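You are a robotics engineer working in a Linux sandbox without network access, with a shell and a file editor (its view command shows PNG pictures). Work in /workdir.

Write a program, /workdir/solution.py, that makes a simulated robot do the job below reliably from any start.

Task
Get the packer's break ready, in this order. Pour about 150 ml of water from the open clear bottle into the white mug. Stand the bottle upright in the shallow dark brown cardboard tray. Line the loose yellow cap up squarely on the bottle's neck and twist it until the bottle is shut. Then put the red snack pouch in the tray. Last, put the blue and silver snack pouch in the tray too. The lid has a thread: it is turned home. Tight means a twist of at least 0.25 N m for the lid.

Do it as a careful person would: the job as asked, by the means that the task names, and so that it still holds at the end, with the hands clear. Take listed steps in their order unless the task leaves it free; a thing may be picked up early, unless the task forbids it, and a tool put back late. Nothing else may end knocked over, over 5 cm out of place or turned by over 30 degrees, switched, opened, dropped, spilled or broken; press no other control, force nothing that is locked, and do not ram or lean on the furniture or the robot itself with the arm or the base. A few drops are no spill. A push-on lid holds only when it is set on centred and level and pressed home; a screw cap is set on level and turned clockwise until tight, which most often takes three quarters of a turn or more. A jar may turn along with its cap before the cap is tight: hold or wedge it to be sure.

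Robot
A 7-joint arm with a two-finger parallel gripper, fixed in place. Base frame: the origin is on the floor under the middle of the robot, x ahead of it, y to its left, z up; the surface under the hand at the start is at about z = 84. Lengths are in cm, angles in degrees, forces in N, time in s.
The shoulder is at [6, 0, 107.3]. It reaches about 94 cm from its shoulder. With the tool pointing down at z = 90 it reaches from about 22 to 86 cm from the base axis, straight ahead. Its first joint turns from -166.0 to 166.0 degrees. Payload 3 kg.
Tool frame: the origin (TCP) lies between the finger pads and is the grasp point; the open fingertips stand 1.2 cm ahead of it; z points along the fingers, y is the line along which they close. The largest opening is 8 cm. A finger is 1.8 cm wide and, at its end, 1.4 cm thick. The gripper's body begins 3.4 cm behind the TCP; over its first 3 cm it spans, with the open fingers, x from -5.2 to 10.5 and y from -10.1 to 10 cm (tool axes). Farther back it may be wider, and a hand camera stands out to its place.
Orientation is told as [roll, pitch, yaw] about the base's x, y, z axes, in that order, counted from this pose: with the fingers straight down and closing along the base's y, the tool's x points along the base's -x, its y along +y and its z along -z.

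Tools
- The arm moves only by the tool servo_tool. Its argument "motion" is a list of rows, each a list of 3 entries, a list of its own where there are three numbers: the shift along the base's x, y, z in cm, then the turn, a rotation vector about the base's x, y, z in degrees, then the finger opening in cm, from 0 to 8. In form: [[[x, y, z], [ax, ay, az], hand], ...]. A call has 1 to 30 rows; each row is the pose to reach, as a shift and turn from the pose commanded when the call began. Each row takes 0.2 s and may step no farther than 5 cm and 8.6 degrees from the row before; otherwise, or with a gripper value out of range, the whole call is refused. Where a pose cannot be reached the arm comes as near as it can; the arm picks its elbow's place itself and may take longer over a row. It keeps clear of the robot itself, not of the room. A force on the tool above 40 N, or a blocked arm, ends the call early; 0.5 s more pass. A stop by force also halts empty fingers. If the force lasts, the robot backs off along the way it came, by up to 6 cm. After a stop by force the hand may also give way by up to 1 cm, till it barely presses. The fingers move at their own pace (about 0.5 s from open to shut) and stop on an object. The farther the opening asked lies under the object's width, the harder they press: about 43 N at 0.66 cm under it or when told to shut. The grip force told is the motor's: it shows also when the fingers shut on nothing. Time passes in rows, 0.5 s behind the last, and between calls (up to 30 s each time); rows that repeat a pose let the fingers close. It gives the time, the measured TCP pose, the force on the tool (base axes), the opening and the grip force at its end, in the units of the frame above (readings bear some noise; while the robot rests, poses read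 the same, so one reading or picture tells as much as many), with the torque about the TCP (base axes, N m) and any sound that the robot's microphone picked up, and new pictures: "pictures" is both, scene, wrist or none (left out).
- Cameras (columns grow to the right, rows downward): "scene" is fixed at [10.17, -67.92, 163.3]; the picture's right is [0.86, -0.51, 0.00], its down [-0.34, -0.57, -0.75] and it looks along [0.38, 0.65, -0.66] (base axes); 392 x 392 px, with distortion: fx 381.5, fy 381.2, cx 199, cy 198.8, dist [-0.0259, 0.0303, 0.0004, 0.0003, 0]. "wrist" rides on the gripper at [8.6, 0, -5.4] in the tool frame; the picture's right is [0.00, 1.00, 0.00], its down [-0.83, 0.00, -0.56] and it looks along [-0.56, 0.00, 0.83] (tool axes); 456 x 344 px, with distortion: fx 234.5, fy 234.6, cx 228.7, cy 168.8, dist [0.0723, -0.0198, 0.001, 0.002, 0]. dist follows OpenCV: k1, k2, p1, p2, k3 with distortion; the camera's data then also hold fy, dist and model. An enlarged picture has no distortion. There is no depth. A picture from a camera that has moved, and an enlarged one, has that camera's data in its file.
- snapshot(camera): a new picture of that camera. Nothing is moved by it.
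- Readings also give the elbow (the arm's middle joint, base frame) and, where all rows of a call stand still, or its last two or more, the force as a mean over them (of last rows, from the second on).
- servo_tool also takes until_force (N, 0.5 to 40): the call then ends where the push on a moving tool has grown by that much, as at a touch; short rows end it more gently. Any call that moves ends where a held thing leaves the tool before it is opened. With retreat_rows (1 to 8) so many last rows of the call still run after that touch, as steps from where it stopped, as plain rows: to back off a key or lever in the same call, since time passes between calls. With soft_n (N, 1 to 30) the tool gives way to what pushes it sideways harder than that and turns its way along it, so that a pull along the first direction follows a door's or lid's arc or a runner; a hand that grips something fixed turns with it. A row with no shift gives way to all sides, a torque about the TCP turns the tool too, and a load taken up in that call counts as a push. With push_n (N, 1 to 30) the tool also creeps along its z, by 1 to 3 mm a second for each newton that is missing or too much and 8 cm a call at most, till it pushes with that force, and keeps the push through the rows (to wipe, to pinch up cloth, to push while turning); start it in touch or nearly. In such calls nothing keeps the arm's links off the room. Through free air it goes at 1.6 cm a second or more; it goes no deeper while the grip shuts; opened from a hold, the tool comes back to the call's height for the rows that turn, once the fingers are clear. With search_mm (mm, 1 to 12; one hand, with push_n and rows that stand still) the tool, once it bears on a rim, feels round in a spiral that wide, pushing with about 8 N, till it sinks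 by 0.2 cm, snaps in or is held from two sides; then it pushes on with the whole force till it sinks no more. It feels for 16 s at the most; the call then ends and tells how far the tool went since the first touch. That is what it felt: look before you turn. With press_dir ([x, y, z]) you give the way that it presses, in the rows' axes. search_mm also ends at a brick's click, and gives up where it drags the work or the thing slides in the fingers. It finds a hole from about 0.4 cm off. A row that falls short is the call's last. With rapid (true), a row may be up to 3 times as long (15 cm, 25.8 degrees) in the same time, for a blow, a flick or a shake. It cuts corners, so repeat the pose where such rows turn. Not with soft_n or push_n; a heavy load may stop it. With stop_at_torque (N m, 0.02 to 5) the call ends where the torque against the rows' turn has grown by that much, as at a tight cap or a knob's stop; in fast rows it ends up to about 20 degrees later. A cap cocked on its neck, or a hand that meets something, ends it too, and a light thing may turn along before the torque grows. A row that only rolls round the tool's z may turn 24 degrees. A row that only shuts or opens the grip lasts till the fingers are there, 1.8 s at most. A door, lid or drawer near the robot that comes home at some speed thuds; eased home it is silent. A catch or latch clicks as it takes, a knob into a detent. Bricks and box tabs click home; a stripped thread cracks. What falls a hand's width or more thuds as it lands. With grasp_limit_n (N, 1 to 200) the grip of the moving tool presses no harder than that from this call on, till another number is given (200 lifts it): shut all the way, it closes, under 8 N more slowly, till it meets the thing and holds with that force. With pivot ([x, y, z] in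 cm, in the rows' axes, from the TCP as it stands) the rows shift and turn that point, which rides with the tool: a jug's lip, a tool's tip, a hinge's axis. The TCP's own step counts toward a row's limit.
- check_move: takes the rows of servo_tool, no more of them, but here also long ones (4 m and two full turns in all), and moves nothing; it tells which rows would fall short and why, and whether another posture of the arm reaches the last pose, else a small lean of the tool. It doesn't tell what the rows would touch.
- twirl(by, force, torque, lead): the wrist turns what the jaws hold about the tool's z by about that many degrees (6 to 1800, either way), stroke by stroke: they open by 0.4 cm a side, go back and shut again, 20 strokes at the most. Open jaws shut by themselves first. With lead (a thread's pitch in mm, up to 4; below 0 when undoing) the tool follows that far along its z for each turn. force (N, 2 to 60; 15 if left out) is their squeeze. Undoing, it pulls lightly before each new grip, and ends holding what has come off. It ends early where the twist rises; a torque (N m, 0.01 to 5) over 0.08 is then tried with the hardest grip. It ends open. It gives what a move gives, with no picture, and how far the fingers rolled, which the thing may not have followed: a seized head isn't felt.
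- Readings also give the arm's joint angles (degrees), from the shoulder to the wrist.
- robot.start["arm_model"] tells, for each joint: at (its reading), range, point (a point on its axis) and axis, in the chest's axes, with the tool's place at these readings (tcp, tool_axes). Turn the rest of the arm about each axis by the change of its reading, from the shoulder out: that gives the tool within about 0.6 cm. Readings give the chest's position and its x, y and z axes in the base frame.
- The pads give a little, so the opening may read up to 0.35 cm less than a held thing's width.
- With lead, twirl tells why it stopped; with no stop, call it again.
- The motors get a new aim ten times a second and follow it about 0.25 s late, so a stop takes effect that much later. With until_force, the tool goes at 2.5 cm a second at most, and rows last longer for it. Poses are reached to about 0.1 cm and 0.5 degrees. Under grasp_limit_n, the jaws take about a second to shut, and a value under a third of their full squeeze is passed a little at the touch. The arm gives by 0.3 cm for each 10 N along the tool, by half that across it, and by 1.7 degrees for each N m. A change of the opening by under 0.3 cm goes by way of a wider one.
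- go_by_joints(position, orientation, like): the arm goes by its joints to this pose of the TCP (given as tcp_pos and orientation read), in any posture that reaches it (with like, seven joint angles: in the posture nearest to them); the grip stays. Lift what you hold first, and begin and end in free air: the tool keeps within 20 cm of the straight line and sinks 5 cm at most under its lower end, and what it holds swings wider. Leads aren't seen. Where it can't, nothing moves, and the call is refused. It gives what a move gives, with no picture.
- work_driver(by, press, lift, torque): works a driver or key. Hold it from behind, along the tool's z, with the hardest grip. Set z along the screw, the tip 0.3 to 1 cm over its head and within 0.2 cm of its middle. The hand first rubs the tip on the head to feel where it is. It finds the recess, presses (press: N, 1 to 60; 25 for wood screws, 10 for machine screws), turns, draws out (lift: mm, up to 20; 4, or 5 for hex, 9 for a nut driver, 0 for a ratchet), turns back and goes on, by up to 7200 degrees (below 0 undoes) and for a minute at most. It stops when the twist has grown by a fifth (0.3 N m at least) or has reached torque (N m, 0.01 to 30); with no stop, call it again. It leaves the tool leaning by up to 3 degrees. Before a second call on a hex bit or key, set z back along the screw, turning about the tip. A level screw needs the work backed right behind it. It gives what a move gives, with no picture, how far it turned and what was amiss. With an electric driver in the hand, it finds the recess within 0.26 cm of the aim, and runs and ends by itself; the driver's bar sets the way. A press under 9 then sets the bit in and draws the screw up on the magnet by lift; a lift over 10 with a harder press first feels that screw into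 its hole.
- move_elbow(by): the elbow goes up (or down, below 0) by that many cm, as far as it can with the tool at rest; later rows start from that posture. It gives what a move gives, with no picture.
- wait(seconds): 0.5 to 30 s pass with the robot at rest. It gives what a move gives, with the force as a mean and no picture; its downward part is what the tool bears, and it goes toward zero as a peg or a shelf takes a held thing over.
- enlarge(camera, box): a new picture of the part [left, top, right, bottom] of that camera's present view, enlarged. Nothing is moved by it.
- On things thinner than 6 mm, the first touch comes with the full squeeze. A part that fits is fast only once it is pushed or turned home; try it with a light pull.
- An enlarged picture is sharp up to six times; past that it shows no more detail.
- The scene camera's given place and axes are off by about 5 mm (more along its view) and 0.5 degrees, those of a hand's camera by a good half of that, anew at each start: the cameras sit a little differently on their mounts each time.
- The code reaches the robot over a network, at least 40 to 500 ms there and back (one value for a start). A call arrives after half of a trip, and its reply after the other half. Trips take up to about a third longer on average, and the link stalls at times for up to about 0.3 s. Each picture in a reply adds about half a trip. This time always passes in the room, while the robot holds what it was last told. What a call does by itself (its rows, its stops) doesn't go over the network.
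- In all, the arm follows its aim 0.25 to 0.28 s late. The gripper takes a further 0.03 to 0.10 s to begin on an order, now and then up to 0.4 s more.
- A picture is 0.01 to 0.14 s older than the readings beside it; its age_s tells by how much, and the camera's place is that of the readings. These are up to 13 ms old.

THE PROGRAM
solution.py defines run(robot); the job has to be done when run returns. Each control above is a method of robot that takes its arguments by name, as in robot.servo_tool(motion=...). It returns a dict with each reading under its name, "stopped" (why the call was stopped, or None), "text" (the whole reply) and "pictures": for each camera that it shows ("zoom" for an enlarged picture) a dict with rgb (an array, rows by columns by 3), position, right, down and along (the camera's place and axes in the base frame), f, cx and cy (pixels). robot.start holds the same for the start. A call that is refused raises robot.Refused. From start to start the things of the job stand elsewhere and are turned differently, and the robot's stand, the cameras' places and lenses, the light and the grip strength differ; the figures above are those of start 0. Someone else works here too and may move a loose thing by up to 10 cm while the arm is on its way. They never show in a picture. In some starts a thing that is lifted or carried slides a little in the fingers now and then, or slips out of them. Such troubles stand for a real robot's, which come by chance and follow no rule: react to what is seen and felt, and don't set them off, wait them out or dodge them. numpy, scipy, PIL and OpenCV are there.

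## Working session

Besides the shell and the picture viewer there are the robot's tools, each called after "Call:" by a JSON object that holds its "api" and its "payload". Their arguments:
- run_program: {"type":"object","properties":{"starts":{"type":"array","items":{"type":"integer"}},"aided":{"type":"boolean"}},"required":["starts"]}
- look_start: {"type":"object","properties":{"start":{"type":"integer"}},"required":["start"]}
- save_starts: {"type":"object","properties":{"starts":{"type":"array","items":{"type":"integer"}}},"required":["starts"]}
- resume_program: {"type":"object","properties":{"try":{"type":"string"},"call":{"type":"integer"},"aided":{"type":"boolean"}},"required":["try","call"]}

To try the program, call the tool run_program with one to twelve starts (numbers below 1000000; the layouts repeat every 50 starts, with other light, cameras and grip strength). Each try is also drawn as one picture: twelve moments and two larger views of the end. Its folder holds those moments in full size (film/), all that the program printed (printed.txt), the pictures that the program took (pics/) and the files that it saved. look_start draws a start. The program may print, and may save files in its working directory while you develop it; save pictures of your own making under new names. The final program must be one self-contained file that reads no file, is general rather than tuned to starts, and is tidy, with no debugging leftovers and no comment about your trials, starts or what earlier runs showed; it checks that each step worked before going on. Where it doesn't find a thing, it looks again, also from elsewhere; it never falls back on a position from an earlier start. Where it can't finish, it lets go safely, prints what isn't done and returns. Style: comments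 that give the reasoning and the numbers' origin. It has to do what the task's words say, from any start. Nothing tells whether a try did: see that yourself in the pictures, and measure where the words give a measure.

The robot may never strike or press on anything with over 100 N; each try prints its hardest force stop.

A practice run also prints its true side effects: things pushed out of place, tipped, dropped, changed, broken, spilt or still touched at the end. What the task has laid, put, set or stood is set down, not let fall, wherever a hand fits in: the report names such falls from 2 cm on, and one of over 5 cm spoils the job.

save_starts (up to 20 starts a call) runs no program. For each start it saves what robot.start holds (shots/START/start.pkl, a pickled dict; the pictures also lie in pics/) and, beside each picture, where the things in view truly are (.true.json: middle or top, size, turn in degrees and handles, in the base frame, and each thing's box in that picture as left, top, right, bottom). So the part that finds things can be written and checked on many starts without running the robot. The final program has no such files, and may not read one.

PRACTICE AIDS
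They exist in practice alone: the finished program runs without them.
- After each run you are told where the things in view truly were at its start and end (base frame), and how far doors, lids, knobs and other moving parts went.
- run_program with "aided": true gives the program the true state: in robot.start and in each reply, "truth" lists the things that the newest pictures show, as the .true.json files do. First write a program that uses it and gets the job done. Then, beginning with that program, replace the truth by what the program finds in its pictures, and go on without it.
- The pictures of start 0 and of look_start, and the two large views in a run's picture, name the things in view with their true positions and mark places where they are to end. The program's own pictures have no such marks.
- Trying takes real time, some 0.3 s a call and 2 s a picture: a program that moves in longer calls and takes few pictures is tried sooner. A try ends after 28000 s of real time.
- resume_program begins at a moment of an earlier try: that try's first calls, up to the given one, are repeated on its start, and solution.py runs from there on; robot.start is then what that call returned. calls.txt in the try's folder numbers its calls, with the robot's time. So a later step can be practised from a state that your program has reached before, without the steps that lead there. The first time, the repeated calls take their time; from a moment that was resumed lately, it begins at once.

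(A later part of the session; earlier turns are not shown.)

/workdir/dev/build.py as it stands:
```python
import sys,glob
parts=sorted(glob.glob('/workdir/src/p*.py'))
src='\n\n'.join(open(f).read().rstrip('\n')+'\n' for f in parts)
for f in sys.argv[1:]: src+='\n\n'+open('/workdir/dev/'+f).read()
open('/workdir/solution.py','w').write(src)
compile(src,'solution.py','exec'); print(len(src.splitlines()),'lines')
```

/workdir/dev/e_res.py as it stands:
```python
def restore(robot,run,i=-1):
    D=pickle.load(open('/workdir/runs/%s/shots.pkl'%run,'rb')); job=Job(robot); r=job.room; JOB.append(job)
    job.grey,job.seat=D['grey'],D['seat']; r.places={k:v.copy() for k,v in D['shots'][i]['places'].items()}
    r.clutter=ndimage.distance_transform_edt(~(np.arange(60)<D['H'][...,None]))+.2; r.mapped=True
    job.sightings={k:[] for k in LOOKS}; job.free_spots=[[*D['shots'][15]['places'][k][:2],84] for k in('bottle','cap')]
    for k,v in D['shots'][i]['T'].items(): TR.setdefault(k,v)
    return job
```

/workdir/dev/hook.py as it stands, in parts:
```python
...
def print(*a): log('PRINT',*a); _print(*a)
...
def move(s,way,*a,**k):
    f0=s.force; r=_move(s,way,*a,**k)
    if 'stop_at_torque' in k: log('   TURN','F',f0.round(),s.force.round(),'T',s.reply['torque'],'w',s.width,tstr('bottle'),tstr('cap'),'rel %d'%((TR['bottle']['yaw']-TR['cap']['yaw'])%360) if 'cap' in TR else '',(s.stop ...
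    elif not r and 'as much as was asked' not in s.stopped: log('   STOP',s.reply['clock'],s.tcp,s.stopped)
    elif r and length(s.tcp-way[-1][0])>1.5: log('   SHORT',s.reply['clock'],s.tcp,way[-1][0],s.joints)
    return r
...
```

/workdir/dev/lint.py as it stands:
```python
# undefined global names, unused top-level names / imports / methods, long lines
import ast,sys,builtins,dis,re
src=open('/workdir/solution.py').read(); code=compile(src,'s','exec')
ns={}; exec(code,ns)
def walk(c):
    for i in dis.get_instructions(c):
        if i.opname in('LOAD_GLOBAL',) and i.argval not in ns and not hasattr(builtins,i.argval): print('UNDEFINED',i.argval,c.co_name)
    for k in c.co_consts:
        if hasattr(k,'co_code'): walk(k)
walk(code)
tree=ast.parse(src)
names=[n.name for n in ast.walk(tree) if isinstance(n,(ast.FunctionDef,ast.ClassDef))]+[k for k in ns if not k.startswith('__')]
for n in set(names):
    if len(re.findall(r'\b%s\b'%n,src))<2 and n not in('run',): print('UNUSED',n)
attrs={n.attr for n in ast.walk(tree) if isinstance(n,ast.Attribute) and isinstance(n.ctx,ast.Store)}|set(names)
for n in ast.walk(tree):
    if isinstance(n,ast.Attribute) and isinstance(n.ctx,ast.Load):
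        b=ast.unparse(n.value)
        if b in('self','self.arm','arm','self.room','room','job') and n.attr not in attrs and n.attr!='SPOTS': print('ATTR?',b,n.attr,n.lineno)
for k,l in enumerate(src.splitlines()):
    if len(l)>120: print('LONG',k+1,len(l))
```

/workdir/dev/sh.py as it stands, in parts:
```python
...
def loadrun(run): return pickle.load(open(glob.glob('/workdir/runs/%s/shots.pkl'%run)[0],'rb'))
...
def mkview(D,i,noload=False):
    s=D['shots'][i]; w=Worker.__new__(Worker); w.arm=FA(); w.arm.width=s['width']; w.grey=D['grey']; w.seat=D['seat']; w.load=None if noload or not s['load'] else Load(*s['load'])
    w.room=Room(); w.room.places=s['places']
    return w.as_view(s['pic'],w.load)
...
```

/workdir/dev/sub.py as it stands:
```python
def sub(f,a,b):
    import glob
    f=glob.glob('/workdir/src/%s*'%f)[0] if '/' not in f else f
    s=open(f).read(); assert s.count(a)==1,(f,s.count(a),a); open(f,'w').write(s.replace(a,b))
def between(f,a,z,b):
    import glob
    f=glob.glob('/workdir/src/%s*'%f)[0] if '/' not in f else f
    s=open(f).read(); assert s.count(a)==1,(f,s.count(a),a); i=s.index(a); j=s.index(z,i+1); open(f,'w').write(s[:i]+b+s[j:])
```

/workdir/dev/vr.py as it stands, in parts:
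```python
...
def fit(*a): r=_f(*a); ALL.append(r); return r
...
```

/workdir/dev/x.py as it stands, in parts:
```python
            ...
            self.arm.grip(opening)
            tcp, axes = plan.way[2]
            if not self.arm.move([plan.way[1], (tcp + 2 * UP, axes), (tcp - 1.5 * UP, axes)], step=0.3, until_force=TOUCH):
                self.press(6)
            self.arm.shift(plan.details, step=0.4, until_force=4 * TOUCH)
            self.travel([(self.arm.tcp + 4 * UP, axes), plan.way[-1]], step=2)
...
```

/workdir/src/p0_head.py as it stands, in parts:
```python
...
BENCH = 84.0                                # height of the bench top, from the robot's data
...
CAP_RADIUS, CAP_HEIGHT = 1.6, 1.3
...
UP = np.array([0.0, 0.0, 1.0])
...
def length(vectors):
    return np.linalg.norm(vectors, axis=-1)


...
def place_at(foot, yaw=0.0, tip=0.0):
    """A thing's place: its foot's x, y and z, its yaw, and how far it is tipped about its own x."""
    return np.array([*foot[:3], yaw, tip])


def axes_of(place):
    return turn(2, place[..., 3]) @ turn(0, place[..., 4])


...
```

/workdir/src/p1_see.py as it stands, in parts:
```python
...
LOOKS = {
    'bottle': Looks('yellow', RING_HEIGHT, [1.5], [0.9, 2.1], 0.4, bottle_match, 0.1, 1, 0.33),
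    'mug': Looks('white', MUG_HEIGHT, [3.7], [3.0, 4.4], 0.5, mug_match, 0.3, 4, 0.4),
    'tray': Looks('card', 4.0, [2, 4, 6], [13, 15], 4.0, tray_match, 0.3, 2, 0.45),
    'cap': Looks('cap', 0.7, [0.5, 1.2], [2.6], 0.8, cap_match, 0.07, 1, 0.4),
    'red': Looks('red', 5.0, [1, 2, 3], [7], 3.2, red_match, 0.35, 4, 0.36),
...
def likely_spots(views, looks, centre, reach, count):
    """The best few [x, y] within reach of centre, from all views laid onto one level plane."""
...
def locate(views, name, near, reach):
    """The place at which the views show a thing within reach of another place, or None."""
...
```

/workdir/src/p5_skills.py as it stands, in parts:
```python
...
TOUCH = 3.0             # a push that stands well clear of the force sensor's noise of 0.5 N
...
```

```bash
cd /workdir; cat src/p6_job.py
```

```text
# ------------------------------------------------------------------ the job

WATER = 150.0           # ml, from the task
ML_PER_NEWTON = 1000 / 9.81
# Tipped by 78.5 degrees, the bottle keeps 4.1 N of itself and water; each further degree lets 21 ml go.
BRIM_TIP, BRIM_WEIGHT, ML_PER_DEGREE = 78.5, 4.1, 21.0
THREAD = 250            # degrees that the cap runs freely
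PITCH = 0.45            # and the cm by which it sinks in a full turn
# A stroke stops exactly at the twist that it is given. The first tries for plenty; if the bottle
# slips before that, the others settle for the task's 0.25 N m and a margin for the twist at rest.
TWISTS = (0.33, 0.3, 0.28, 0.28)
POUCHES = ['red', 'blue']                   # in the task's order
CRAMPED = 20            # a cost of stowing the pouches at which the bottle had better make room


class Job(Worker):
    """The steps of the task. Each may be run again after a Trouble, and then goes on from where things are."""

    def __init__(self, robot):
        super().__init__(robot)
        self.full_weight = None
        self.turned = 0
        self.tries = dict.fromkeys(POUCHES, 0)

    def find_things(self):
        self.survey([name for name in LOOKS if name not in self.room.places])

    def pour_water(self):
        """Pour by weight, in shrinking helpings, since what is too much cannot be taken back."""
        self.take('bottle', BOTTLE_HOLDS)
        yaw, side = self.go_over('mug', lambda mug: pour_options(self.load, mug)).details
        self.check_hold(3 * UP)
        tip = 0.1

        def tip_to(goal, swing):
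            nonlocal tip
            angles, tip = np.linspace(tip, goal, int(abs(goal - tip) / swing) + 2), goal
            self.travel([pouring_pose(self.load, self.room.places['mug'], yaw, side * angle) for angle in angles])

        tip_to(55, 4)
        weight = self.arm.weigh(25)
        self.full_weight = self.full_weight or weight
        brim = BRIM_TIP + (BRIM_WEIGHT - weight) * ML_PER_NEWTON / ML_PER_DEGREE
        tip_to(np.clip(brim, 58, 90), 2)
        for share in (0.6, 0.8, 0.9, 1, 1, 1, 1, 1):
            missing = WATER - (self.full_weight - weight) * ML_PER_NEWTON
            if missing < 7:                 # as fine as the weighing
                break
            tip_to(min(tip + share * missing / ML_PER_DEGREE, 100), 0.3)
            self.arm.weigh(6)               # the stream dies down
            weight = self.arm.weigh(20)
        tip_to(0.1, 4)
        if missing >= 7:
            raise Trouble(f'{missing:.0f} ml of the water are still missing')

    def corner_costs(self):
        """For each corner of the tray, how hard a bottle in it makes the rest of the job."""
        room = self.room.supposing(cap=None)
        stowage, costs = Stowage(room, POUCHES), {}
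        for corner in CORNERS:
            then = room.supposing(bottle=corner_place(room.places['tray'], corner, 0))
            costs[corner] = (then.least_cost(screw_options(CAP_HOLD, then.places['bottle']), ignore=['bottle'])
                             + min(stowage.least_cost(then), CRAMPED) / 3)
        return costs

    def in_tray(self, name):
        return self.room.over_tray(placed(5 * UP[None], self.room.places[name])[0])

    def confirm_in_tray(self, name):
        self.inspect(name)
        self.inspect('tray')
        if not self.in_tray(name):
            raise Trouble(f'the {name} is beside the tray')

    def stand_bottle(self):
        """Stand the bottle in a corner of the tray, whose walls will keep it from turning with the cap."""
        if not self.load:
            self.take('bottle', BOTTLE_HOLDS)
        plan = self.go_over('tray', lambda tray: stand_options(self.load, tray, self.corner_costs()))
        (corner, yaw), tray = plan.details, self.room.places['tray']
        self.travel(plan.way[1:2], rest=2)
        self.check_hold(3 * UP)
        self.travel(way_down(self.load, corner_place(tray, corner, 1.5, yaw))[2:3], step=2)
        if abs(self.set_down(10, step=0.5) - BENCH - TRAY_CARD) > 2.2:
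            raise Trouble('the bottle did not come down on the floor of the tray')
        place = corner_place(tray, corner, 0.1)
        self.check(self.arm.shift(0.4 * UP))
        self.check(self.arm.shift((place[:3] - self.load_foot()) * [1, 1, 0], step=0.3))
        self.set_down(1.2, step=0.1)
        self.release(place)
        self.confirm_in_tray('bottle')

    def turn_cap_over(self):
        """Between the strokes the fingers open by only 3 mm a side, so that the cap cannot roll away."""
        plan = self.go(self.room.plans(flip_options(self.room.places['cap']), ignore=['cap']))
        if not plan:                        # it lies too near to things
            self.take('cap', [(0, CAP_HOLD)])
            return self.put_aside(lambda place: self.room.least_cost(flip_options(place)))
        if not self.close_in(CAP_HOLD, plan.details):
            raise Trouble('the cap is not where it was')
        for way in flip_strokes(self.room.places['cap'], plan.details):
            self.arm.move(way[:2], step=0.2, until_force=TOUCH)
            self.arm.grip(0)
            if self.arm.width < LEAST_WIDTH['cap']:     # it has fallen back
                break
            self.travel(way[2:5], step=0.5)
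            self.arm.move(way[5:], step=0.1, until_force=TOUCH)
            self.arm.grip(2 * CAP_RADIUS + 0.6)
        self.let_go()

    def take_cap(self):
        for _ in range(6):
            self.inspect('cap')
            cap = self.room.places['cap']
            if cap[4]:
                self.push('cap', topple_options(cap), opening=0)
            elif open_side_up(self.sightings['cap'], cap):
                self.turn_cap_over()
            else:
                return self.take('cap', [(0, CAP_HOLD)])
        raise Trouble('the cap does not come to lie the right way up')

    def look_at_neck(self, pose):
        self.travel([pose], step=1.5, rest=2)
        if not self.still_there('cap' if self.capped() else 'bottle'):
            raise Trouble("the bottle's top is not where it was")

    def touch_neck(self, yaw, offset, heights):
        """Set the cap down this far [ahead, aside] of the neck's middle. Returns how deep it gets."""
        neck = on_neck(self.room.places['bottle'][:3] + turn(2, yaw) @ [*offset, 0], yaw)
        for height in heights:              # each move takes up what the last has missed
            self.travel(way_to(self.load, neck, [(0, height)]), step=1.5)
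        return neck[2] - 0.05 - self.set_down(heights[-1] + 1.5, step=0.1)

    def seat_cap(self, yaw, beside):
        """Centred, the cap sinks by 6.5 mm before it meets the thread. 1.5 mm off, it stays on the rim.

        So it is tried at one spot after another: rubbing it about would drag the bottle along.
        """
        # The camera errs more ahead than aside.
        spots = sorted(0.13 * np.array(list(product(range(-3, 4), (0, 1, -1)))), key=lambda s: length(s * [1, 1.6]))
        for _ in range(4):
            # The cap may have slid in the fingers. A touch well off the middle tells its height,
            # and only with that known can one picture tell the rest.
            risen = self.touch_neck(yaw, (0, 0.7), [2])
            self.load = self.load._replace(foot=self.load.foot + risen * UP @ self.arm.axes)
            self.check(self.arm.shift(1.5 * UP))
            self.look_at_neck(beside)
            self.check_hold(heading(yaw))
            for number, spot in enumerate(spots):
                depth = self.touch_neck(yaw, spot, [0.8, 0.35] if number else [1.5, 0.8, 0.35])
                if 0.28 < depth < 1:
                    self.turned = 0
                    return
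                if abs(depth) > 0.15:       # neither rim nor thread: it has slid again
                    break
        raise Trouble('the cap does not go over the neck')

    def grip_cap(self, pose):
        self.travel([pose], step=1.5)
        self.check(self.arm.grip(0))
        if self.arm.width < LEAST_WIDTH['cap']:
            raise Trouble('the fingers have missed the cap')

    def regrip_cap(self, yaw):
        self.look_at_neck(hand_at(CAP_HOLD, place_at(self.room.places['cap'], yaw)))
        self.grip_cap(hand_at(CAP_HOLD, place_at(self.room.places['cap'], yaw)))

    def turn_cap(self, pivot, axis, degrees, twist, **options):
        """Turn clockwise about the bottle's axis and sink with the thread. True if the twist is reached."""
        arm = self.arm
        turns = [(turn_by(-angle * axis), PITCH * angle / 360) for angle in np.linspace(0, degrees, 8)[1:]]
        way = [(pivot + matrix @ (arm.tcp - pivot) - sink * axis, matrix @ arm.axes) for matrix, sink in turns]
        if arm.move(way, stop_at_torque=twist, **options):
            return False
        self.check('torque' in arm.stopped)
        return True

    def tighten(self, stroke, twist):
        """A stroke with the bottle wedged. True if the twist is reached.

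        Flat on the card, the bottle slips at 0.0075 N m for each N of press. Leant by 2.5 degrees
        it stands on its edge and tries to roll, at right angles to the lean. That is aimed
        into the corner, where it jams and bears twice as much.
        """
        arm, tray, cap = self.arm, self.room.places['tray'], self.room.places['cap'][:3]
        corner = np.sign(self.room.from_tray(cap))
        foot = corner_place(tray, corner, 0)[:3]
        lean = turn(2, tray[3] - 65) @ [*corner, 0] / np.sqrt(2)
        tilt = turn_by(2.5 * np.cross(UP, lean))
        upright, leant = (foot + (cap[2] - foot[2]) * axis for axis in (UP, tilt @ UP))
        self.travel([(leant + tilt @ (arm.tcp - cap), tilt @ arm.axes)], step=0.25)
        self.press(min(1.1 * arm.squeeze, 29))      # more would slide the pads down, or stop the arm
        tight = self.turn_cap(leant, tilt @ UP, min(stroke, 70), twist - min(arm.mean_twist(), 0.1), swing=2.6)
        arm.move([(upright + tilt.T @ (arm.tcp - leant) + arm.force / STIFFNESS, tilt.T @ arm.axes)], step=0.4)
        cap[:2] = upright[:2]
        return tight

    def screw_cap(self):
        """Put the cap on and turn it home, stroke by stroke."""
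        if not self.capped():
            self.take_cap()
        options = screw_options(self.load or CAP_HOLD, self.room.places['bottle'])
        plan = self.go(self.room.plans(options, ignore=['bottle', 'cap']))
        if not plan:
            raise Trouble("no clear way to the bottle's neck")
        yaw, stroke = plan.details
        self.look_at_neck(plan.way[0])
        if self.load:
            self.seat_cap(yaw, plan.way[1])
            self.room.places['cap'], self.load = place_at(self.load_foot()), None
        else:
            self.travel(way_in(CAP_HOLD, self.room.places['cap'], yaw)[3:4], step=2)
            self.regrip_cap(yaw)
        while self.turned < THREAD:
            degrees, cap = min(stroke, THREAD - self.turned), self.room.places['cap']
            self.press(8)
            if self.turn_cap(cap[:3], UP, degrees, TWISTS[0]):
                raise Trouble('the cap jams on the neck')
            self.turned += degrees
            cap[2] -= PITCH * degrees / 360
            self.arm.shift(self.arm.force / STIFFNESS)
            self.arm.grip(5)
            self.regrip_cap(yaw)
        for twist in TWISTS:
            self.press(5)
            tight = self.tighten(stroke, twist)
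            self.arm.grip(5)
            if tight:
                break
            self.regrip_cap(yaw)
        else:
            raise Trouble('the cap does not get tight')
        self.travel(plan.way[2::-2], step=2)
        self.arm.grip(8)
        self.confirm_in_tray('cap')
        if not self.capped():
            raise Trouble('the cap is not on the bottle')

    def make_room(self, stowage):
        """Where the shut bottle bars the pouches' way in, carry it by its cap to another spot in the tray."""
        room, tray, cap = self.room, self.room.places['tray'], self.room.places['cap']
        cost = stowage.cost(room)
        if cost < CRAMPED:
            return False
        places = [corner_place(tray, spot, 0.4) for spot in product((-1, -0.5, 0, 0.5, 1), (-1, 1))]
        moves = [(stowage.least_cost(room.supposing(bottle=place, cap=None)), cap[:3], (place - cap)[:3] * [1, 1, 0])
                 for place in places
                 if room.thing_distance(np.linspace(place[:3], room.places['bottle'][:3]) + UP,
                                        ignore=['bottle', 'tray']).min() > BOTTLE_RADIUS]
        plans = room.plans(shift_options(moves), ignore=['bottle', 'cap'])
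        plan = self.go([plan for plan in plans if plan.cost < cost - 3])
        if plan:
            self.look_at_neck(plan.way[1])
            self.grip_cap(plan.way[2])
            self.check(self.arm.shift(0.4 * UP))
            self.check(self.arm.shift(plan.details, step=0.5, rest=3))
            self.arm.shift(-UP, step=0.1, until_force=TOUCH)
            self.arm.grip(8)
            for name in ('cap', 'bottle'):
                room.places[name][:3] += plan.details
            self.travel(plan.way[4:], step=2)
            self.confirm_in_tray('bottle')
        return bool(plan)

    def put_in_tray(self, stowage):
        """Stand the first of its pouches in the tray, leaving room for the other."""
        name, plans = stowage.names[0], stowage.plans(self.room, 8)
        holds = [(plan.cost, plan.details[0]) for plan in plans if plan.cost < plans[0].cost + 3]
        if not holds:
            raise Trouble('no spot in the tray can be reached')
        if not self.grips(name, holds):
            self.take(name, pouch_holds(name))
            self.put_aside(lambda place: self.room.least_cost(grip_options(holds[:1], place)))
            self.inspect(name)
        self.grasp(name, holds)
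        plans = Stowage(self.room, stowage.names, self.load).plans(self.room, 20)
        self.lift()
        plan = self.go(plans)
        if not plan:
            raise Trouble('no clear way to a free spot in the tray')
        if not self.still_there('cap'):     # the pouch hides most of the tray
            raise Trouble('the tray or the bottle has been moved')
        self.travel(plan.way[1:3], step=2.5)
        if self.set_down(10, step=0.4) > BENCH + 3.5:
            raise Trouble('the pouch did not come down on the floor of the tray')
        self.release(*plan.details[1:])
        self.confirm_in_tray(name)

    def stow(self, name):
        self.inspect(name)
        if self.in_tray(name):
            return
        self.tries[name] += 1
        # A pouch that has fallen may lie too far off or too near to things, or not as it seems to.
        for doubt in (self.tries[name] > 3, False, False):
            place = self.room.places[name]
            if place[4] and (doubt or self.room.least_cost(grip_options(pouch_holds(name), place), ignore=[name]) > 10):
                self.drag_clear(name)
        stowage = Stowage(self.room, POUCHES[POUCHES.index(name):])
        if self.make_room(stowage):
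            stowage = Stowage(self.room, stowage.names)
        if name == 'blue' and stowage.cost(self.room) > 2 * CRAMPED:    # the red one has settled in its way
            anew = Stowage(self.room, POUCHES)
            if anew.cost(self.room) + CRAMPED < stowage.cost(self.room):
                self.put_in_tray(anew)
        self.put_in_tray(stowage)

    def stow_red(self):
        self.stow('red')

    def stow_blue(self):
        if self.tries['blue']:              # the last try may have cost the red one its place
            self.stow('red')
        self.stow('blue')

    def attempt(self, step, things):
        """Run a step. After a Trouble, empty the hand, look at its things anew and try again."""
        for tries_left in range(7, -1, -1):
            try:
                step()
                return True
            except (Trouble, self.robot.Refused) as trouble:
                print('Trouble:', trouble)
            with suppress(Trouble, self.robot.Refused):
                self.let_go()
            try:
                for name in things if tries_left else ():
                    self.inspect(name)
            except (Trouble, self.robot.Refused) as trouble:
                print('Trouble:', trouble)
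                break
        return False


def run(robot):
    job = Job(robot)
    steps = [('finding the things', job.find_things, []),
             ('pouring the water', job.pour_water, ['mug', 'bottle']),
             ('standing the bottle in the tray', job.stand_bottle, ['tray', 'bottle']),
             ('shutting the bottle', job.screw_cap, ['tray', 'cap', 'bottle']),
             ('putting the red pouch in the tray', job.stow_red, ['tray', 'bottle']),
             ('putting the blue pouch in the tray', job.stow_blue, ['tray', 'bottle'])]
    for number, (_, step, things) in enumerate(steps):
        if not job.attempt(step, things):
            print('Not done:', ', '.join(label for label, _, _ in steps[number:]))
            return
    print('The break is ready.')
```

```bash
cd /workdir/dev; python3 - <<'E'
from sub import *
sub('p5',"""            tcp, axes = plan.way[2]
            if not self.arm.move([plan.way[1], (tcp + 2 * UP, axes), (tcp - 1.5 * UP, axes)], step=0.3, until_force=TOUCH):
""","""            tcp, axes = plan.way[2]
            down = [plan.way[1], (tcp + 2 * UP, axes), (tcp - 1.5 * UP, axes)]
            if not self.arm.move(down, step=0.3, until_force=TOUCH):
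""")
E
cd ..; python3 dev/build.py; python3 dev/lint.py; cd dev; cat t44.py t46.py sh.py; time python3 t44.py
```

```text
1856 lines
ATTR? self RESERVE 1042
from sh import *
import resource,time
D=loadrun('037_start418'); D['shots']=D['shots'][:16]
def m(t): print(t,'rss %d MB  %.0fs'%(resource.getrusage(0).ru_maxrss/1e3,time.process_time()))
m('load'); pics=[s['pic'] for s in D['shots'][:15]]
w=Worker.__new__(Worker); w.arm=FA(); w.arm.width=8; w.grey=D['grey']; w.seat=D['seat']; w.room=Room(); w.sightings={}
print(w.find_in(pics,list(LOOKS))); m('find'); r=w.room
r.map_clutter([w.as_view(p) for p in pics]); m('map'); print({n:(p-D['shots'][15]['places'][n]).round(1) for n,p in r.places.items()})
S=Stowage(r,['blue']); m('stow1')
from sh import *
import re
# cap stance test on all logged inspect pairs
for f in sorted(glob.glob('/workdir/runs/03[1267]_*/log.txt')):
    run=f.split('/')[3]; D=loadrun(run); o=[]
    ids=[int(i) for i in re.findall(r'<cap \S+ #(\d+)>',open(f).read())]
    for i in ids[:5]+(ids[5::12] if '424' in run else []):
        T=D['shots'][i]['T'].get('cap')
        if not T or T['centre'][2]>90: continue
        V=[mkview(D,i-1),mkview(D,i)]; c=np.array([*T['centre'][:2],84]); L=LOOKS['cap']
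        a=fit(V,L,place_at(c))[1]; b=max(fit(V,L,place_at(c+1.6*UP-.7*axes_of(place_at(c,y,90))[:,2],y,90))[1] for y in(0,90,180,270))
        p=locate(V,'cap',place_at(c+[2,2,0]),13)
        o.append('t%d %.2f/%.2f %s'%(T['tilt'],a,b,'-' if p is None else int(p[4])))
    print(run,' | '.join(o))
# show shots: python3 dev/sh.py run cols name i j k ...
import sys,pickle,glob,numpy as np,cv2
exec(''.join(open(f).read() for f in sorted(glob.glob('/workdir/src/p*.py'))))
np.set_printoptions(precision=2,suppress=True,linewidth=200)
def loadrun(run): return pickle.load(open(glob.glob('/workdir/runs/%s/shots.pkl'%run)[0],'rb'))
class FA: pass
def mkview(D,i,noload=False):
    s=D['shots'][i]; w=Worker.__new__(Worker); w.arm=FA(); w.arm.width=s['width']; w.grey=D['grey']; w.seat=D['seat']; w.load=None if noload or not s['load'] else Load(*s['load'])
    w.room=Room(); w.room.places=s['places']
    return w.as_view(s['pic'],w.load)
def tpl(T,n):
    v=T[n]; p=np.array([*v['centre'][:2],84,v['yaw'],0])
    if n=='mug': p[:3]-=1.9*heading(p[3])
    return p
def grid(ims,cols):
    while len(ims)%cols: ims.append(ims[0]*0)
    return np.vstack([np.hstack(ims[k:k+cols]) for k in range(0,len(ims),cols)])
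if __name__=='__main__':
    D=loadrun(sys.argv[1]); cols=int(sys.argv[2]); paint=sys.argv[3]; ims=[]
    for i in map(int,sys.argv[4:]):
        im=D['shots'][i]['pic']['rgb'].copy(); cv2.putText(im,str(i),(5,20),0,.7,(255,0,255),2); ims.append(im)
        if paint!='-':
            p=mkview(D,i).paints[paint]; q=np.repeat((np.nan_to_num(p)*255).clip(0,255).astype(np.uint8)[...,None],3,2); q[np.isnan(p)]=(0,0,120); ims.append(q)
    cv2.imwrite('/workdir/dev/t.png',grid(ims,cols)[...,::-1])
def mkroom(D,i=-1):
    r=Room(); r.places={k:v.copy() for k,v in D['shots'][i]['places'].items()}
    r.clutter=ndimage.distance_transform_edt(~(np.arange(60)<D['H'][...,None]))+.2; r.mapped=True; return r
def mkroom(D,i=-1):
    r=Room(); r.places={k:v.copy() for k,v in D['shots'][15]['places'].items()}
    if D['H'].max()==0: r.map_clutter([mkview(D,k) for k in range(15)])
    else: r.clutter=ndimage.distance_transform_edt(~(np.arange(60)<D['H'][...,None]))+.2; r.mapped=True
    r.places={k:v.copy() for k,v in D['shots'][i]['places'].items()}; return r
load rss 127 MB  1s
[]
find rss 358 MB  28s
map rss 384 MB  37s
{'bottle': array([0., 0., 0., 0., 0.]), 'mug': array([0., 0., 0., 0., 0.]), 'tray': array([0., 0., 0., 0., 0.]), 'cap': array([0., 0., 0., 0., 0.]), 'red': array([0., 0., 0., 0., 0.]), 'blue': array([0., 0., 0., 0., 0.])}
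stow1 rss 384 MB  56s
real	0m55.796s
user	0m54.178s
sys	0m1.907s
```

```bash
cd /workdir/dev; sed -i "s/D\['H'\]\[...,None\]/D['H'][:180,:,None]/" sh.py; grep -n "H'" e_res.py; time timeout 560 python3 t46.py
```

```text
4:    r.clutter=ndimage.distance_transform_edt(~(np.arange(60)<D['H'][...,None]))+.2; r.mapped=True
031_start115 
031_start127 t0 0.99/0.89 0
031_start132 
031_start135 t0 0.80/0.83 90 | t0 0.67/0.48 0 | t0 0.60/0.42 0 | t180 0.56/0.60 90 | t180 0.41/0.51 90
031_start204 t0 0.96/0.76 0
031_start217 
032_start135 t180 0.58/0.58 0 | t0 0.59/0.44 0 | t0 0.58/0.43 0 | t180 0.61/0.57 0 | t180 0.57/0.63 90
036_start115 t0 0.61/0.43 0
036_start135 t0 0.81/0.85 90 | t0 0.58/0.44 0
036_start303 t0 0.00/0.00 - | t0 0.72/0.43 0
036_start306 t0 0.74/0.85 90 | t0 0.63/0.39 0
036_start312 t0 0.95/0.80 0 | t0 0.67/0.43 0
036_start316 t0 0.99/0.86 0 | t0 0.66/0.41 0 | t0 0.00/0.00 - | t0 0.05/0.21 - | t0 0.81/0.64 0
036_start320 t0 0.86/0.86 0 | t0 0.69/0.41 0
036_start338 t0 0.93/0.81 0 | t0 0.64/0.41 0
037_start338 t0 0.92/0.82 0 | t0 0.63/0.41 0
037_start418 t0 0.68/0.39 0
037_start422 t0 0.65/0.41 0
037_start423 t0 0.94/0.91 0 | t0 0.60/0.41 0
037_start424 t0 1.00/0.90 0 | t0 0.71/0.47 0 | t90 0.28/0.49 90 | t90 0.33/0.50 90 | t90 0.42/0.68 90 | t90 0.30/0.58 90 | t90 0.37/0.58 90 | t90 0.37/0.70 90 | t90 0.39/0.62 90 | t90 0.39/0.55 90 | t90 0.30/0.54 90 | t90 0.58/0.87 90 | t90 0.41/0.59 90 | t90 0.34/0.53 90 | t90 0.33/0.55 90
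037_start426 t0 0.64/0.44 0
037_start428 t0 0.65/0.38 0
037_start429 t0 0.95/0.82 0 | t0 0.61/0.41 0
037_start433 t0 0.74/0.43 0
037_start434 t0 0.58/0.43 0Traceback (most recent call last):
  File "/workdir/dev/t46.py", line 5, in <module>
    run=f.split('/')[3]; D=loadrun(run); o=[]
                           ~~~~~~~^^^^^
  File "/workdir/dev/sh.py", line 5, in loadrun
    def loadrun(run): return pickle.load(open(glob.glob('/workdir/runs/%s/shots.pkl'%run)[0],'rb'))
                                              ~~~~~~~~~~~~~~~~~~~~~~~~~~~~~~~~~~~~~~~~~~~^^^
IndexError: list index out of range

real	0m30.941s
user	0m29.742s
sys	0m1.148s
```

```bash
cd /workdir/dev; cat aid.py hook.py e_res.py lg.py inj.py; cat mock.py
```

```text
import pickle,time
np.set_printoptions(precision=2,suppress=True,linewidth=200)
_log=open('log.txt','w')
def log(*a): _log.write(' '.join('%.2f'%x if isinstance(x,float) else str(x) for x in a)+'\n'); _log.flush()
NM={'water bottle':'bottle','mug':'mug','card tray':'tray','lid':'cap'}
TR={}; OTHER={}
def truth(rep):
    for x in rep.get('truth') or []:
        n=('red' if max(x['size'])>13 else 'blue') if x['name']=='snack pouch' else NM.get(x['name'])
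        if n: TR[n]=x
        elif 'now' in x:
            if abs(OTHER.setdefault(x['name'],x['now'])-x['now'])>.15: log('   NUDGED',rep['clock'],x['name'],x['now']); OTHER[x['name']]=x['now']
def tplace(n):
    v=TR[n]; p=np.array([*v['centre'][:2],84,v['yaw'],0])
    if n=='mug': p[:3]-=1.9*heading(p[3])
    return p
_note=Arm.note
def note(s,r): truth(r); s.reply=r; return _note(s,r)
Arm.note=note
import traceback,sys
_print=print
def print(*a): log('PRINT',*a); _print(*a)
SHOTS=[]; JOB=[]; DEPTH=[0]
def _fmt(x):
    if isinstance(x,Plan): return 'Plan(%.1f %s q%s)'%(x.cost,_fmt(x.details),x.joints.round().astype(int))
    if isinstance(x,Load): return '%s:%d/%d'%(x.name,round(np.degrees(np.arctan2(-x.axes[1,0],x.axes[1,1]))),round(np.degrees(np.arccos(np.clip(-x.axes[2,2],-1,1)))))
    if isinstance(x,tuple): return '('+','.join(map(_fmt,x))+')'
    if isinstance(x,dict): return '{'+','.join('%s:%s'%(k,_fmt(v)) for k,v in x.items())+'}'
    if isinstance(x,list): return '[%d]'%len(x)
    if isinstance(x,float): return '%.2f'%x
    if isinstance(x,Stowage): return '+'.join(x.names)
    if callable(x): return 'f'
    return str(x)
def terr(n,p):
    if p is None or n not in TR: return ''
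    e=p-tplace(n); m=180 if n=='tray' else 360
    return 'ERR %.2f %.2f %d'%(e[0],e[1],0 if n in('cap','bottle') else (e[3]+m/2)%m-m/2)+(' tilt%d'%TR[n]['tilt'] if TR[n]['tilt'] else '')
def tstr(n): return '%s%s y%d t%d'%(n,TR[n]['centre'],TR[n]['yaw'],TR[n]['tilt']) if n in TR else ''
def wrap(cls,name):
    f=getattr(cls,name)
    def g(s,*a,**k):
        t=time.process_time(); DEPTH[0]+=1
        if isinstance(s,Worker) and not JOB: JOB.append(s)
        try: r=f(s,*a,**k)
        finally: DEPTH[0]-=1
        j=JOB[0]; x=''
        if name in('inspect','still_there'): x=str(j.room.places[a[0]])+' '+terr(a[0],j.room.places[a[0]])
        if name=='survey': x='seat %s\n'%j.seat+'\n'.join('     %s %s %s'%(n,p,terr(n,p)) for n,p in j.room.places.items())
        if name in('lift','check_hold','set_down') and j.load: x='w%.2f sq%.0f foot%s %s'%(j.arm.width,j.arm.squeeze,j.load_foot(),tstr(j.load.name))
        log('%5.0f%s%s%s -> %s %s'%(j.arm.reply['clock'],' '*(1+DEPTH[0]),name,_fmt(a),_fmt(r),x),'cpu%.0f'%(time.process_time()-t) if time.process_time()-t>3 else '')
        return r
    setattr(cls,name,g)
for n in 'survey inspect still_there scene_place go let_go put_aside check_hold lift set_down push drag_clear'.split(): wrap(Worker,n)
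for n in 'turn_cap_over corner_costs pour_water stand_bottle seat_cap tighten screw_cap stow put_in_tray make_room'.split(): wrap(Job,n)
wrap(Arm,'weigh'); wrap(Arm,'mean_twist')
_fit=fit; BEST=[0]
def fit(*a,**k):
    r=_fit(*a,**k); BEST[0]=max(BEST[0],r[1])
    if sys._getframe(1).f_code.co_name=='still_there': _log.write('<%.2f #%d>'%(r[1],len(SHOTS)-1))
    return r
_locate=locate
def locate(views,name,*a,**k):
    BEST[0]=0; r=_locate(views,name,*a,**k); _log.write('<%s %.2f #%d>'%(name[:3],BEST[0],len(SHOTS)-1)); return r
_asv=Worker.as_view
def as_view(s,p,*a,**k):
    SHOTS.append(dict(pic=p,width=s.arm.width,load=s.load and tuple(s.load),T={n:dict(v) for n,v in TR.items()},places={n:p.copy() for n,p in s.room.places.items()})); return _asv(s,p,*a,**k)
Worker.as_view=as_view
def snapshot(s): r=s.robot.snapshot(camera='wrist'); truth(r); return r['pictures']['wrist']
Worker.snapshot=snapshot
_move=Arm.move
def move(s,way,*a,**k):
    f0=s.force; r=_move(s,way,*a,**k)
    if 'stop_at_torque' in k: log('   TURN','F',f0.round(),s.force.round(),'T',s.reply['torque'],'w',s.width,tstr('bottle'),tstr('cap'),'rel %d'%((TR['bottle']['yaw']-TR['cap']['yaw'])%360) if 'cap' in TR else '',(s.stopped or '')[:34])
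    elif not r and 'as much as was asked' not in s.stopped: log('   STOP',s.reply['clock'],s.tcp,s.stopped)
    elif r and length(s.tcp-way[-1][0])>1.5: log('   SHORT',s.reply['clock'],s.tcp,way[-1][0],s.joints)
    return r
Arm.move=move
_tp=Arm.take_posture
def take_posture(s,q,h=2):
    try: r=_tp(s,q,h)
    except Exception as e: log('   REFUSED',h,s.joints,q); raise
    _log.write('~' if h==2 else 'HALF')
    if not r or abs(s.joints-q).max()>6: log('   POSTURE',s.reply['clock'],q.round(),s.joints.round(),s.stopped)
    return r
Arm.take_posture=take_posture
_note2=Arm.note
def note2(s,r):
    for k in r:
        if 'sound' in k or 'heard' in k: log('   SOUND',r['clock'],k,r[k])
    return _note2(s,r)
Arm.note=note2
_run=run
def run(robot):
    try: _run(robot)
    except Exception: log(traceback.format_exc()); _print("CRASH")
    finally:
        j=JOB[0]; pickle.dump(dict(shots=SHOTS,grey=j.grey,seat=j.seat,H=(j.room.clutter<0.3).sum(2),places=j.room.places),open('shots.pkl','wb'))
def restore(robot,run,i=-1):
    D=pickle.load(open('/workdir/runs/%s/shots.pkl'%run,'rb')); job=Job(robot); r=job.room; JOB.append(job)
    job.grey,job.seat=D['grey'],D['seat']; r.places={k:v.copy() for k,v in D['shots'][i]['places'].items()}
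    r.clutter=ndimage.distance_transform_edt(~(np.arange(60)<D['H'][...,None]))+.2; r.mapped=True
    job.sightings={k:[] for k in LOOKS}; job.free_spots=[[*D['shots'][15]['places'][k][:2],84] for k in('bottle','cap')]
    for k,v in D['shots'][i]['T'].items(): TR.setdefault(k,v)
    return job
# digest of a run's log: python3 dev/lg.py 021
import sys,glob,re
for f in sorted(glob.glob('/workdir/runs/%s*/log.txt'%sys.argv[1])):
    t=open(f).read(); print('==',f.split('/')[-2])
    sc={}
    for m in re.finditer(r'<(\w\w\w) ([\d.]+) #(\d+)>\s+\d+\s+(\w+)|<(\w\w\w) ([\d.]+) #(\d+)>',t):
        if m.group(4)!='scene_place': sc.setdefault(m.group(1) or m.group(5),[]).append((float(m.group(2) or m.group(6)),int(m.group(3) or m.group(7))))
    for m in re.finditer(r'<(-?[\d.]+) #(\d+)>(?:<[^>]*>)?\s+\d+\s+still_there\((\w+)',t): sc.setdefault('s'+m.group(3)[:3],[]).append((float(m.group(1)),int(m.group(2))))
    print(' min',' '.join('%s %.2f#%d'%(k,*min(v)) for k,v in sc.items()))
    w=[float(x) for x in re.findall(r'weigh\((?:8|2\d)\) -> ([\d.]+)',t)]
    print(' weights',w,'ml %.0f'%((w[0]-w[-1])*102) if w else '','| sq',re.findall(r'sq(\d+)',t)[:1],'| costs',' '.join(re.findall(r'Plan\(([\d.]+) [^N]',t)),'| seat tries',len(re.findall(r'set_down\(1.85\)',t)))
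    rel=[int(x) for x in re.findall(r'TURN.* rel (\d+)',t)]; b=re.findall(r'set_down\(1.20\).* y(-?\d+)',t); c=re.findall(r'set_down\(1.85\).* y(-?\d+)',t)
    print(' rel0',(int(b[-1])-int(c[-1]))%360 if b and c else '',rel)
    for l in t.splitlines():
        e=re.search(r'ERR (\S+) (\S+) (\S+)',l)
        if re.search(r'PRINT [^T]|PRINT Tr|NUDGED|STOP|SHORT|REFUSED|HALF|SOUND|Error|still_there\S+ -> False|inspect\S+ -> True| go\S+ -> None|tilt[3-9]|tilt\d\d',l) or e and (max(abs(float(e.group(1))),abs(float(e.group(2))))>.55 or abs(int(e.group(3)))>12): print('  ',re.sub(r'\s+',' ',l)[:170])
import os,re
_st=re.findall(r'start(\d+)',os.getcwd()); log('cwd',os.getcwd())
INJ=None
def _inj(job):
    global INJ
    if INJ is None:
        t=job.robot.start['tcp_pos']; k=int(abs(t[0]*100+t[1]*100))%3
        INJ=set([['mug'],['mug','cap'],[]][k]); log('INJ',INJ)
    return INJ
_rng=np.random.default_rng(int(time.time()))
def _shift(job,name):
    r=job.room
    for _ in range(100):
        d=place_at(_rng.uniform(3,10)*heading(_rng.uniform(0,360)),_rng.uniform(-15,15)); P=placed(circle(1,5)*([10.5,7,1] if name=='tray' else [4,4,1]),r.places[name]+d)
        if r.gaps(P[None],0,[name]).min()>3 and length((r.places[name]+d)[:2]-[6,0])<88: break
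    log('   SHORT-INJECT',name,d); r.places[name]=r.places[name]+d; job.sightings[name]=[]; return d
_take=Worker.take
def take(s,name,holds):
    if name in _inj(s): INJ.remove(name); _shift(s,name)
    return _take(s,name,holds)
Worker.take=take
_sp=Worker.scene_place
def scene_place(s,name):
    r=_sp(s,name)
    if name in _inj(s) and r is not None: INJ.remove(name); r=r+_shift(s,name)
    return r
Worker.scene_place=scene_place
# offline stand-in: runs the Job logic on kinematics only and reports the tightest gaps. python3 mock.py seed layouts..
import sys,time,glob,traceback,os
os.environ['OMP_NUM_THREADS']=os.environ['OPENBLAS_NUM_THREADS']='1'
src=open('/workdir/dev/pt.py').read().replace("'p3_ways.py')","'p3_ways.py','p4_arm.py','p5_skills.py','p6_job.py')").split("if __name__")[0]; exec(src)
class FR:
    class Refused(Exception): pass
class FArm(Arm):
    def __init__(s,robot):
        s.opening=s.width=8.; s.squeeze=30; s.stopped=None; s.force=np.zeros(3); s.w=4.1; s.setq(np.array([75,10,0,80,0,45,-135.]))
    def setq(s,q): s.joints=q; _,_,s.tcp,f=arm_frames(q); s.axes=f[6]
    def where(s): return '>'.join([f.name for f in traceback.extract_stack() if f.filename=='<string>' and f.name not in('run','attempt','<lambda>','travel','shift','grip')][-2:])
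    def audit(s,Q):
        j=J[0]; _,_,t,f=arm_frames(Q); T=j.true; load=j.tload if j.load else None
        c,rad=hand_body(t,f[6],load); c2,r2=arm_body(Q); n=len(HAND_BALLS); C=np.hstack([c,c2]); R=np.r_[rad,r2]
        G={k:block_distance((C-p[:3])@axes_of(p),BLOCKS[k])-R for k,p in T.places.items()}
        for k in G:
            top=T.places['bottle' if k=='cap' and 'bottle' in G and T.places['cap'][2]>100 else k]
            near=block_distance((t-top[:3])@axes_of(top),BLOCKS['bottle' if k=='cap' and T.places['cap'][2]>100 else k])<(3.5 if load and load.name=='cap' else 1.5)
            G[k][near]=9
        if load and load.name=='bottle' and t[-1,2]<98: G['tray'][:,n:len(rad)]+=.6
        G['clutter']=ndimage.map_coordinates(T.clutter,np.moveaxis(C-MAP_CORNER,-1,0),order=1,mode='nearest')-R
        G['robot']=block_distance(C,ROBOT_BLOCKS)-R+.5; G['bench']=C[...,2]-84-R+.5; G['bench'][:,:4]=9; G['bench'][:,n:len(rad)]=9
        G['joint']=np.minimum(Q-JOINT_LOW,JOINT_HIGH-Q)/8
        for k,g in G.items():
            if g.min()<(.7 if k in('clutter','mug') else .1):
                key=s.where()+':'+k
                if g.min()<j.tight.get(key,(9,))[0]: j.tight[key]=(g.min(),g.min(0).argmin())
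    def move(s,way,step=4,swing=7,rest=0,**o):
        j=J[0]; Q=[s.joints]; s.stopped=None
        for t,a in way:
            t0,a0=s.tcp,s.axes; r=turn_between(a0,a); n=int(max(length(t-t0)/(.2 if 'until_force' in o else 1.5),length(r)/6))+1
            for k in np.arange(1,n+1)/n:
                q,m=nudged(s.joints[None],(t0+k*(t-t0))[None],(turn_by(k*r)@a0)[None])
                if m[0]>.3: j.tight[s.where()+':MISS'+(str(s.joints.round()) if m[0]>8 else '')]=(m[0],0); continue
                s.setq(q[0]); Q.append(q[0])
                if 'until_force' in o and (j.load and j.load_foot()[2]<84.4 or s.tcp[2]<85.55): s.stopped='touch'; break
        s.audit(np.array(Q)); return not s.stopped
    def grip(s,opening,**o):
        j=J[0]; s.width=opening or (LEAST_WIDTH[j.load.name]+.5 if j.load else 3.1)
        if not opening and j.load and j.load.name in j.true.places:
            del j.true.places[j.load.name]; j.load=j.tload=j.load._replace(foot=j.load.foot+rng.normal(0,.1,3))
        if opening:
            j.true.places.update(j.after); j.after.clear()
            for k,p in j.room.places.items():
                if k not in j.true.places: j.true.places[k]=p+place_at(rng.normal(0,.15,3)*[1,1,0]+(k in POUCH_SLICES)*turn(2,p[3])@[rng.choice([-1.4,-1,1,1.4]),rng.uniform(-.6,.1),0]*(1 if p[2]>84.2 else .3),rng.normal(0,4))*(k!='cap')
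        return True
    def take_posture(s,q,h=2):
        s.audit(np.linspace(s.joints,q,int(abs(q-s.joints).max()/2)+2)); s.setq(q); J[0].hops+=1; return True
    def weigh(s,t): s.w-=.3*(t<25); return s.w
    def mean_twist(s): return 0
Arm=FArm; J=[]
class FJob(Job):
    def __init__(s,r): super().__init__(r); J[:]=[s]; s.true=TRUE; s.room.clutter=TRUE.clutter; s.tight={}; s.ev=[]; s.hops=0
    def seen(s,n): return s.true.places[n]+place_at(rng.normal(0,.15 if n in('red','blue','tray') else .06,3)*[1,1,0],rng.normal(0,4 if n in POUCH_SLICES else .5))
    def survey(s,names):
        for n in names: s.note_place(n,s.seen(n),[])
    def look(s): return None
    def still_there(s,n): return True
    def scene_place(s,n): return None
    def check_hold(s,x): pass
    def press(s,f): pass
    def set_down(s,d,step):
        if s.load.name!='cap' or d>5: return Worker.set_down(s,d,step)
        s.arm.shift((105.65-.6*(d<3)-s.load_foot()[2])*UP); return s.load_foot()[2]
    def turn_cap(s,*a,**k): RJ.turn_cap(s,*a,**k); return 'swing' in k
    def go(s,P):
        p=Worker.go(s,P); w=sys._getframe(1).f_code.co_name
        if w!='inspect' or not p or p.cost>6: s.ev.append(w[:4]+(' %.0f'%p.cost if p else ' NONE%d'%len(P)))
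        if w=='make_room' and p:
            for k in('cap','bottle'): s.after[k]=s.true.places.pop(k)+place_at(p.details)
        return p
    after={}
    def confirm_in_tray(s,n): s.true.places.update(s.after); s.after.clear(); RJ.confirm_in_tray(s,n)
RJ=Job; Job=FJob
def open_side_up(*a): return False
def locate(v,n,*a): return J[0].seen(n)
_p=print
def print(*a): J[0].ev.append('!'+' '.join(map(str,a))[:44]) if 'ready' not in a[0] else None
if __name__=='__main__':
  seed=int(sys.argv[1])
  for n in map(int,sys.argv[2:]):
    rng=np.random.default_rng(seed*100+n); TRUE=room_of(n); t0=time.time(); mv=''
    if seed>=10:
        for _ in range(200):
            k=rng.choice(list(TRUE.places)); p=TRUE.places[k]+place_at(rng.uniform(4,10)*heading(rng.uniform(0,360)),rng.uniform(-20,20)); P=placed(circle(1,5)*([10.5,7,1] if k=='tray' else [4,4,1]),p)
            if TRUE.gaps(P[None],0,[k]).min()>4 and length(p[:2]-[6,0])<90 and length(p[:2]-[6,0])>30: TRUE.places[k]=p; mv=k; break
        for k in POUCH_SLICES: TRUE.places[k][3]=rng.uniform(0,360)
    try: run(FR)
    except Exception: traceback.print_exc()
    j=J[0]; _p('%2d'%n,mv,' '.join(j.ev).replace('take ','t').replace('go_o ','').replace('scre ','').replace('stow ','s')[:230],'h%d %.0fs'%(j.hops,time.time()-t0),*['[%s %.1f#%d]'%(k,*v) for k,v in j.tight.items()],flush=True)
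```

```bash
cd /workdir/dev; python3 - <<'E'
from sub import *
between('p0',"# What has fallen over:","# Heights up to which","""# What has fallen over: the height of its axis, by how much it may be tipped, and how far a look
# of that kind is believed. The cap can stand on its edge, but from aslant it seems to when it
# doesn't. A pouch lies on its front or back, or leans on something.
FALLEN = {'cap': (CAP_RADIUS, [90], 0.75), 'red': (2.3, [90, -90, 60, -60], 1), 'blue': (2.3, [90, -90, 60, -60], 1)}
""")
between('p1',"    looks, (lying, tips) =","def distance_between","""    looks, (lying, tips, belief) = LOOKS[name], FALLEN.get(name, (0, [], 0))
    floor = near[2] - lying * bool(near[4])
    stances = [*product(range(looks.yaws), [0]), *product(range(4), tips if floor < BENCH + 1 else [])]
    found = [(0, None)]
    for spot in [near[:2], *likely_spots(views, looks, np.array([*near[:2], floor]), reach, 3)]:
        nearest = sorted(views, key=lambda view: length(view.position[:2] - spot))[:5]
        for quarter, tip in stances:
            guess = place_at([*spot, floor + lying * bool(tip)], 90 * quarter, tip)
            guess[:2] -= looks.height * axes_of(guess)[:2, 2]
            place, score = fit(nearest, looks, guess)
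            if score > looks.enough:
                found.append((score * (belief if tip else 1), place))
            if quarter == tip == 0 and score < looks.enough / 2:    # nothing like it is here
                break
    return max(found, key=itemgetter(0))[1]


""")
E
sed -i "s/D\['H'\]\[...,None\]/D['H'][:180,:,None]/" e_res.py
cat > t47.py <<'E'
from sh import *
# survey cap stance on all logged surveys
for f in sorted(glob.glob('/workdir/runs/03[67]_*/shots.pkl')):
    run=f.split('/')[3]; D=loadrun(run); V=[mkview(D,i) for i in range(15)]
    T=D['shots'][14]['T'].get('cap'); c=D['shots'][15]['places']['cap']; L=LOOKS['cap']
    N=sorted(V, key=lambda view: length(view.position[:2] - c[:2]))[:5]
    a=fit(N,L,c)[1]; b=max(fit(N,L,place_at(c[:3]+1.6*UP-.7*axes_of(place_at(c,y,90))[:,2],y,90))[1] for y in(0,90,180,270))
    print(run,'%.2f %.2f'%(a,b),(locate(V,'cap',place_at([31,0,84]),100)-c).round(1),flush=True)
E
time python3 t47.py; cat vr.py
```

```text
036_start115 0.84 0.82 [0. 0. 0. 0. 0.]
036_start135 0.85 0.86 [0. 0. 0. 0. 0.]
036_start303 0.90 0.83 [0. 0. 0. 0. 0.]
036_start306 0.86 0.83 [0. 0. 0. 0. 0.]
036_start312 0.92 0.81 [0. 0. 0. 0. 0.]
036_start316 0.98 0.76 [0. 0. 0. 0. 0.]
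036_start320 0.93 0.84 [0. 0. 0. 0. 0.]
036_start338 0.85 0.83 [0. 0. 0. 0. 0.]
037_start338 0.84 0.83 [0. 0. 0. 0. 0.]
037_start418 0.83 0.79 [0. 0. 0. 0. 0.]
037_start422 0.92 0.83 [0. 0. 0. 0. 0.]
037_start423 0.81 0.84 [0. 0. 0. 0. 0.]
037_start424 0.89 0.80 [0. 0. 0. 0. 0.]
037_start426 0.89 0.83 [0. 0. 0. 0. 0.]
037_start428 0.88 0.82 [0. 0. 0. 0. 0.]
037_start429 0.86 0.83 [0. 0. 0. 0. 0.]
037_start433 0.87 0.81 [0. 0. 0. 0. 0.]
037_start434 0.90 0.85 [0. 0. 0. 0. 0.]
037_start439 0.89 0.78 [0. 0. 0. 0. 0.]
# vision regression: python3 vr.py runglob name..  (true and false match scores of locate on stored shots)
import os; os.environ['OMP_NUM_THREADS']=os.environ['OPENBLAS_NUM_THREADS']='1'
from sh import *
import sh,re
_f=sh.fit; ALL=[]
def fit(*a): r=_f(*a); ALL.append(r); return r
sh.fit=fit
MID=dict(red=[0,0,7.05],blue=[0,0,5.5],mug=[1.9,0,0])
for n in sys.argv[2:]:
  G=[];B=[];S=[]
  for run in sorted(glob.glob('/workdir/runs/'+sys.argv[1])):
    r=run.split('/')[-1]; D=loadrun(r); tag=r[1:3]+'_'+r[9:]
    J=[(range(15),n,place_at([31,0,84]),100)]+[((i-1,i),m,D['shots'][i]['places'][m],13) for i,m in ((int(a),b) for a,b in re.findall(r'#(\d+)>\s+\d+\s+inspect\((\w+)',open(run+'/log.txt').read()))]
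    for I,m,near,reach in J:
        s=D['shots'][I[-1]]; T=s['T'].get(n)
        if m=='bottle' and s['places'].get('cap',[0,0,0])[2]>100: m='cap'; near=s['places']['cap']
        if not T or s['load'] and s['load'][0]==n or (m!=n and I[-1]%3): continue
        ALL.clear(); p=locate([mkview(D,i) for i in I],n,near if m==n else place_at([*near[:2],84]),reach if m==n else 25)
        err=lambda p:length((placed(np.array([MID.get(n,[0,0,0])]),p)[0]-T['centre'])[:2]); best=max(ALL,key=itemgetter(1))
        if m==n: (S if reach==100 else G).append((best[1],err(best[0]),abs((best[0][3]-T['yaw']+(90 if n=='tray' else 180))%(180 if n=='tray' else 360)-(90 if n=='tray' else 180))*(LOOKS[n].yaws>1),'%s#%d'%(tag,I[-1])))
        B.append((max([f[1] for f in ALL if err(f[0])>9]+[0]),'%s#%d'%(tag,I[-1])))
  f=lambda L,k,rev:' '.join('%.2f:%s'%(x[k],x[-1]) for x in sorted(L,key=itemgetter(k),reverse=rev)[:3])
  print(n,LOOKS[n].enough,'FALSE',f(B,0,True))
  for t,L in(('survey',S),('inspect',G)):
    if L: print('  ',t,len(L),'low',f(L,0,False),'| err',f(L,1,True),'| yaw',f(L,2,True))
real	0m42.491s
user	0m41.719s
sys	0m0.884s
```

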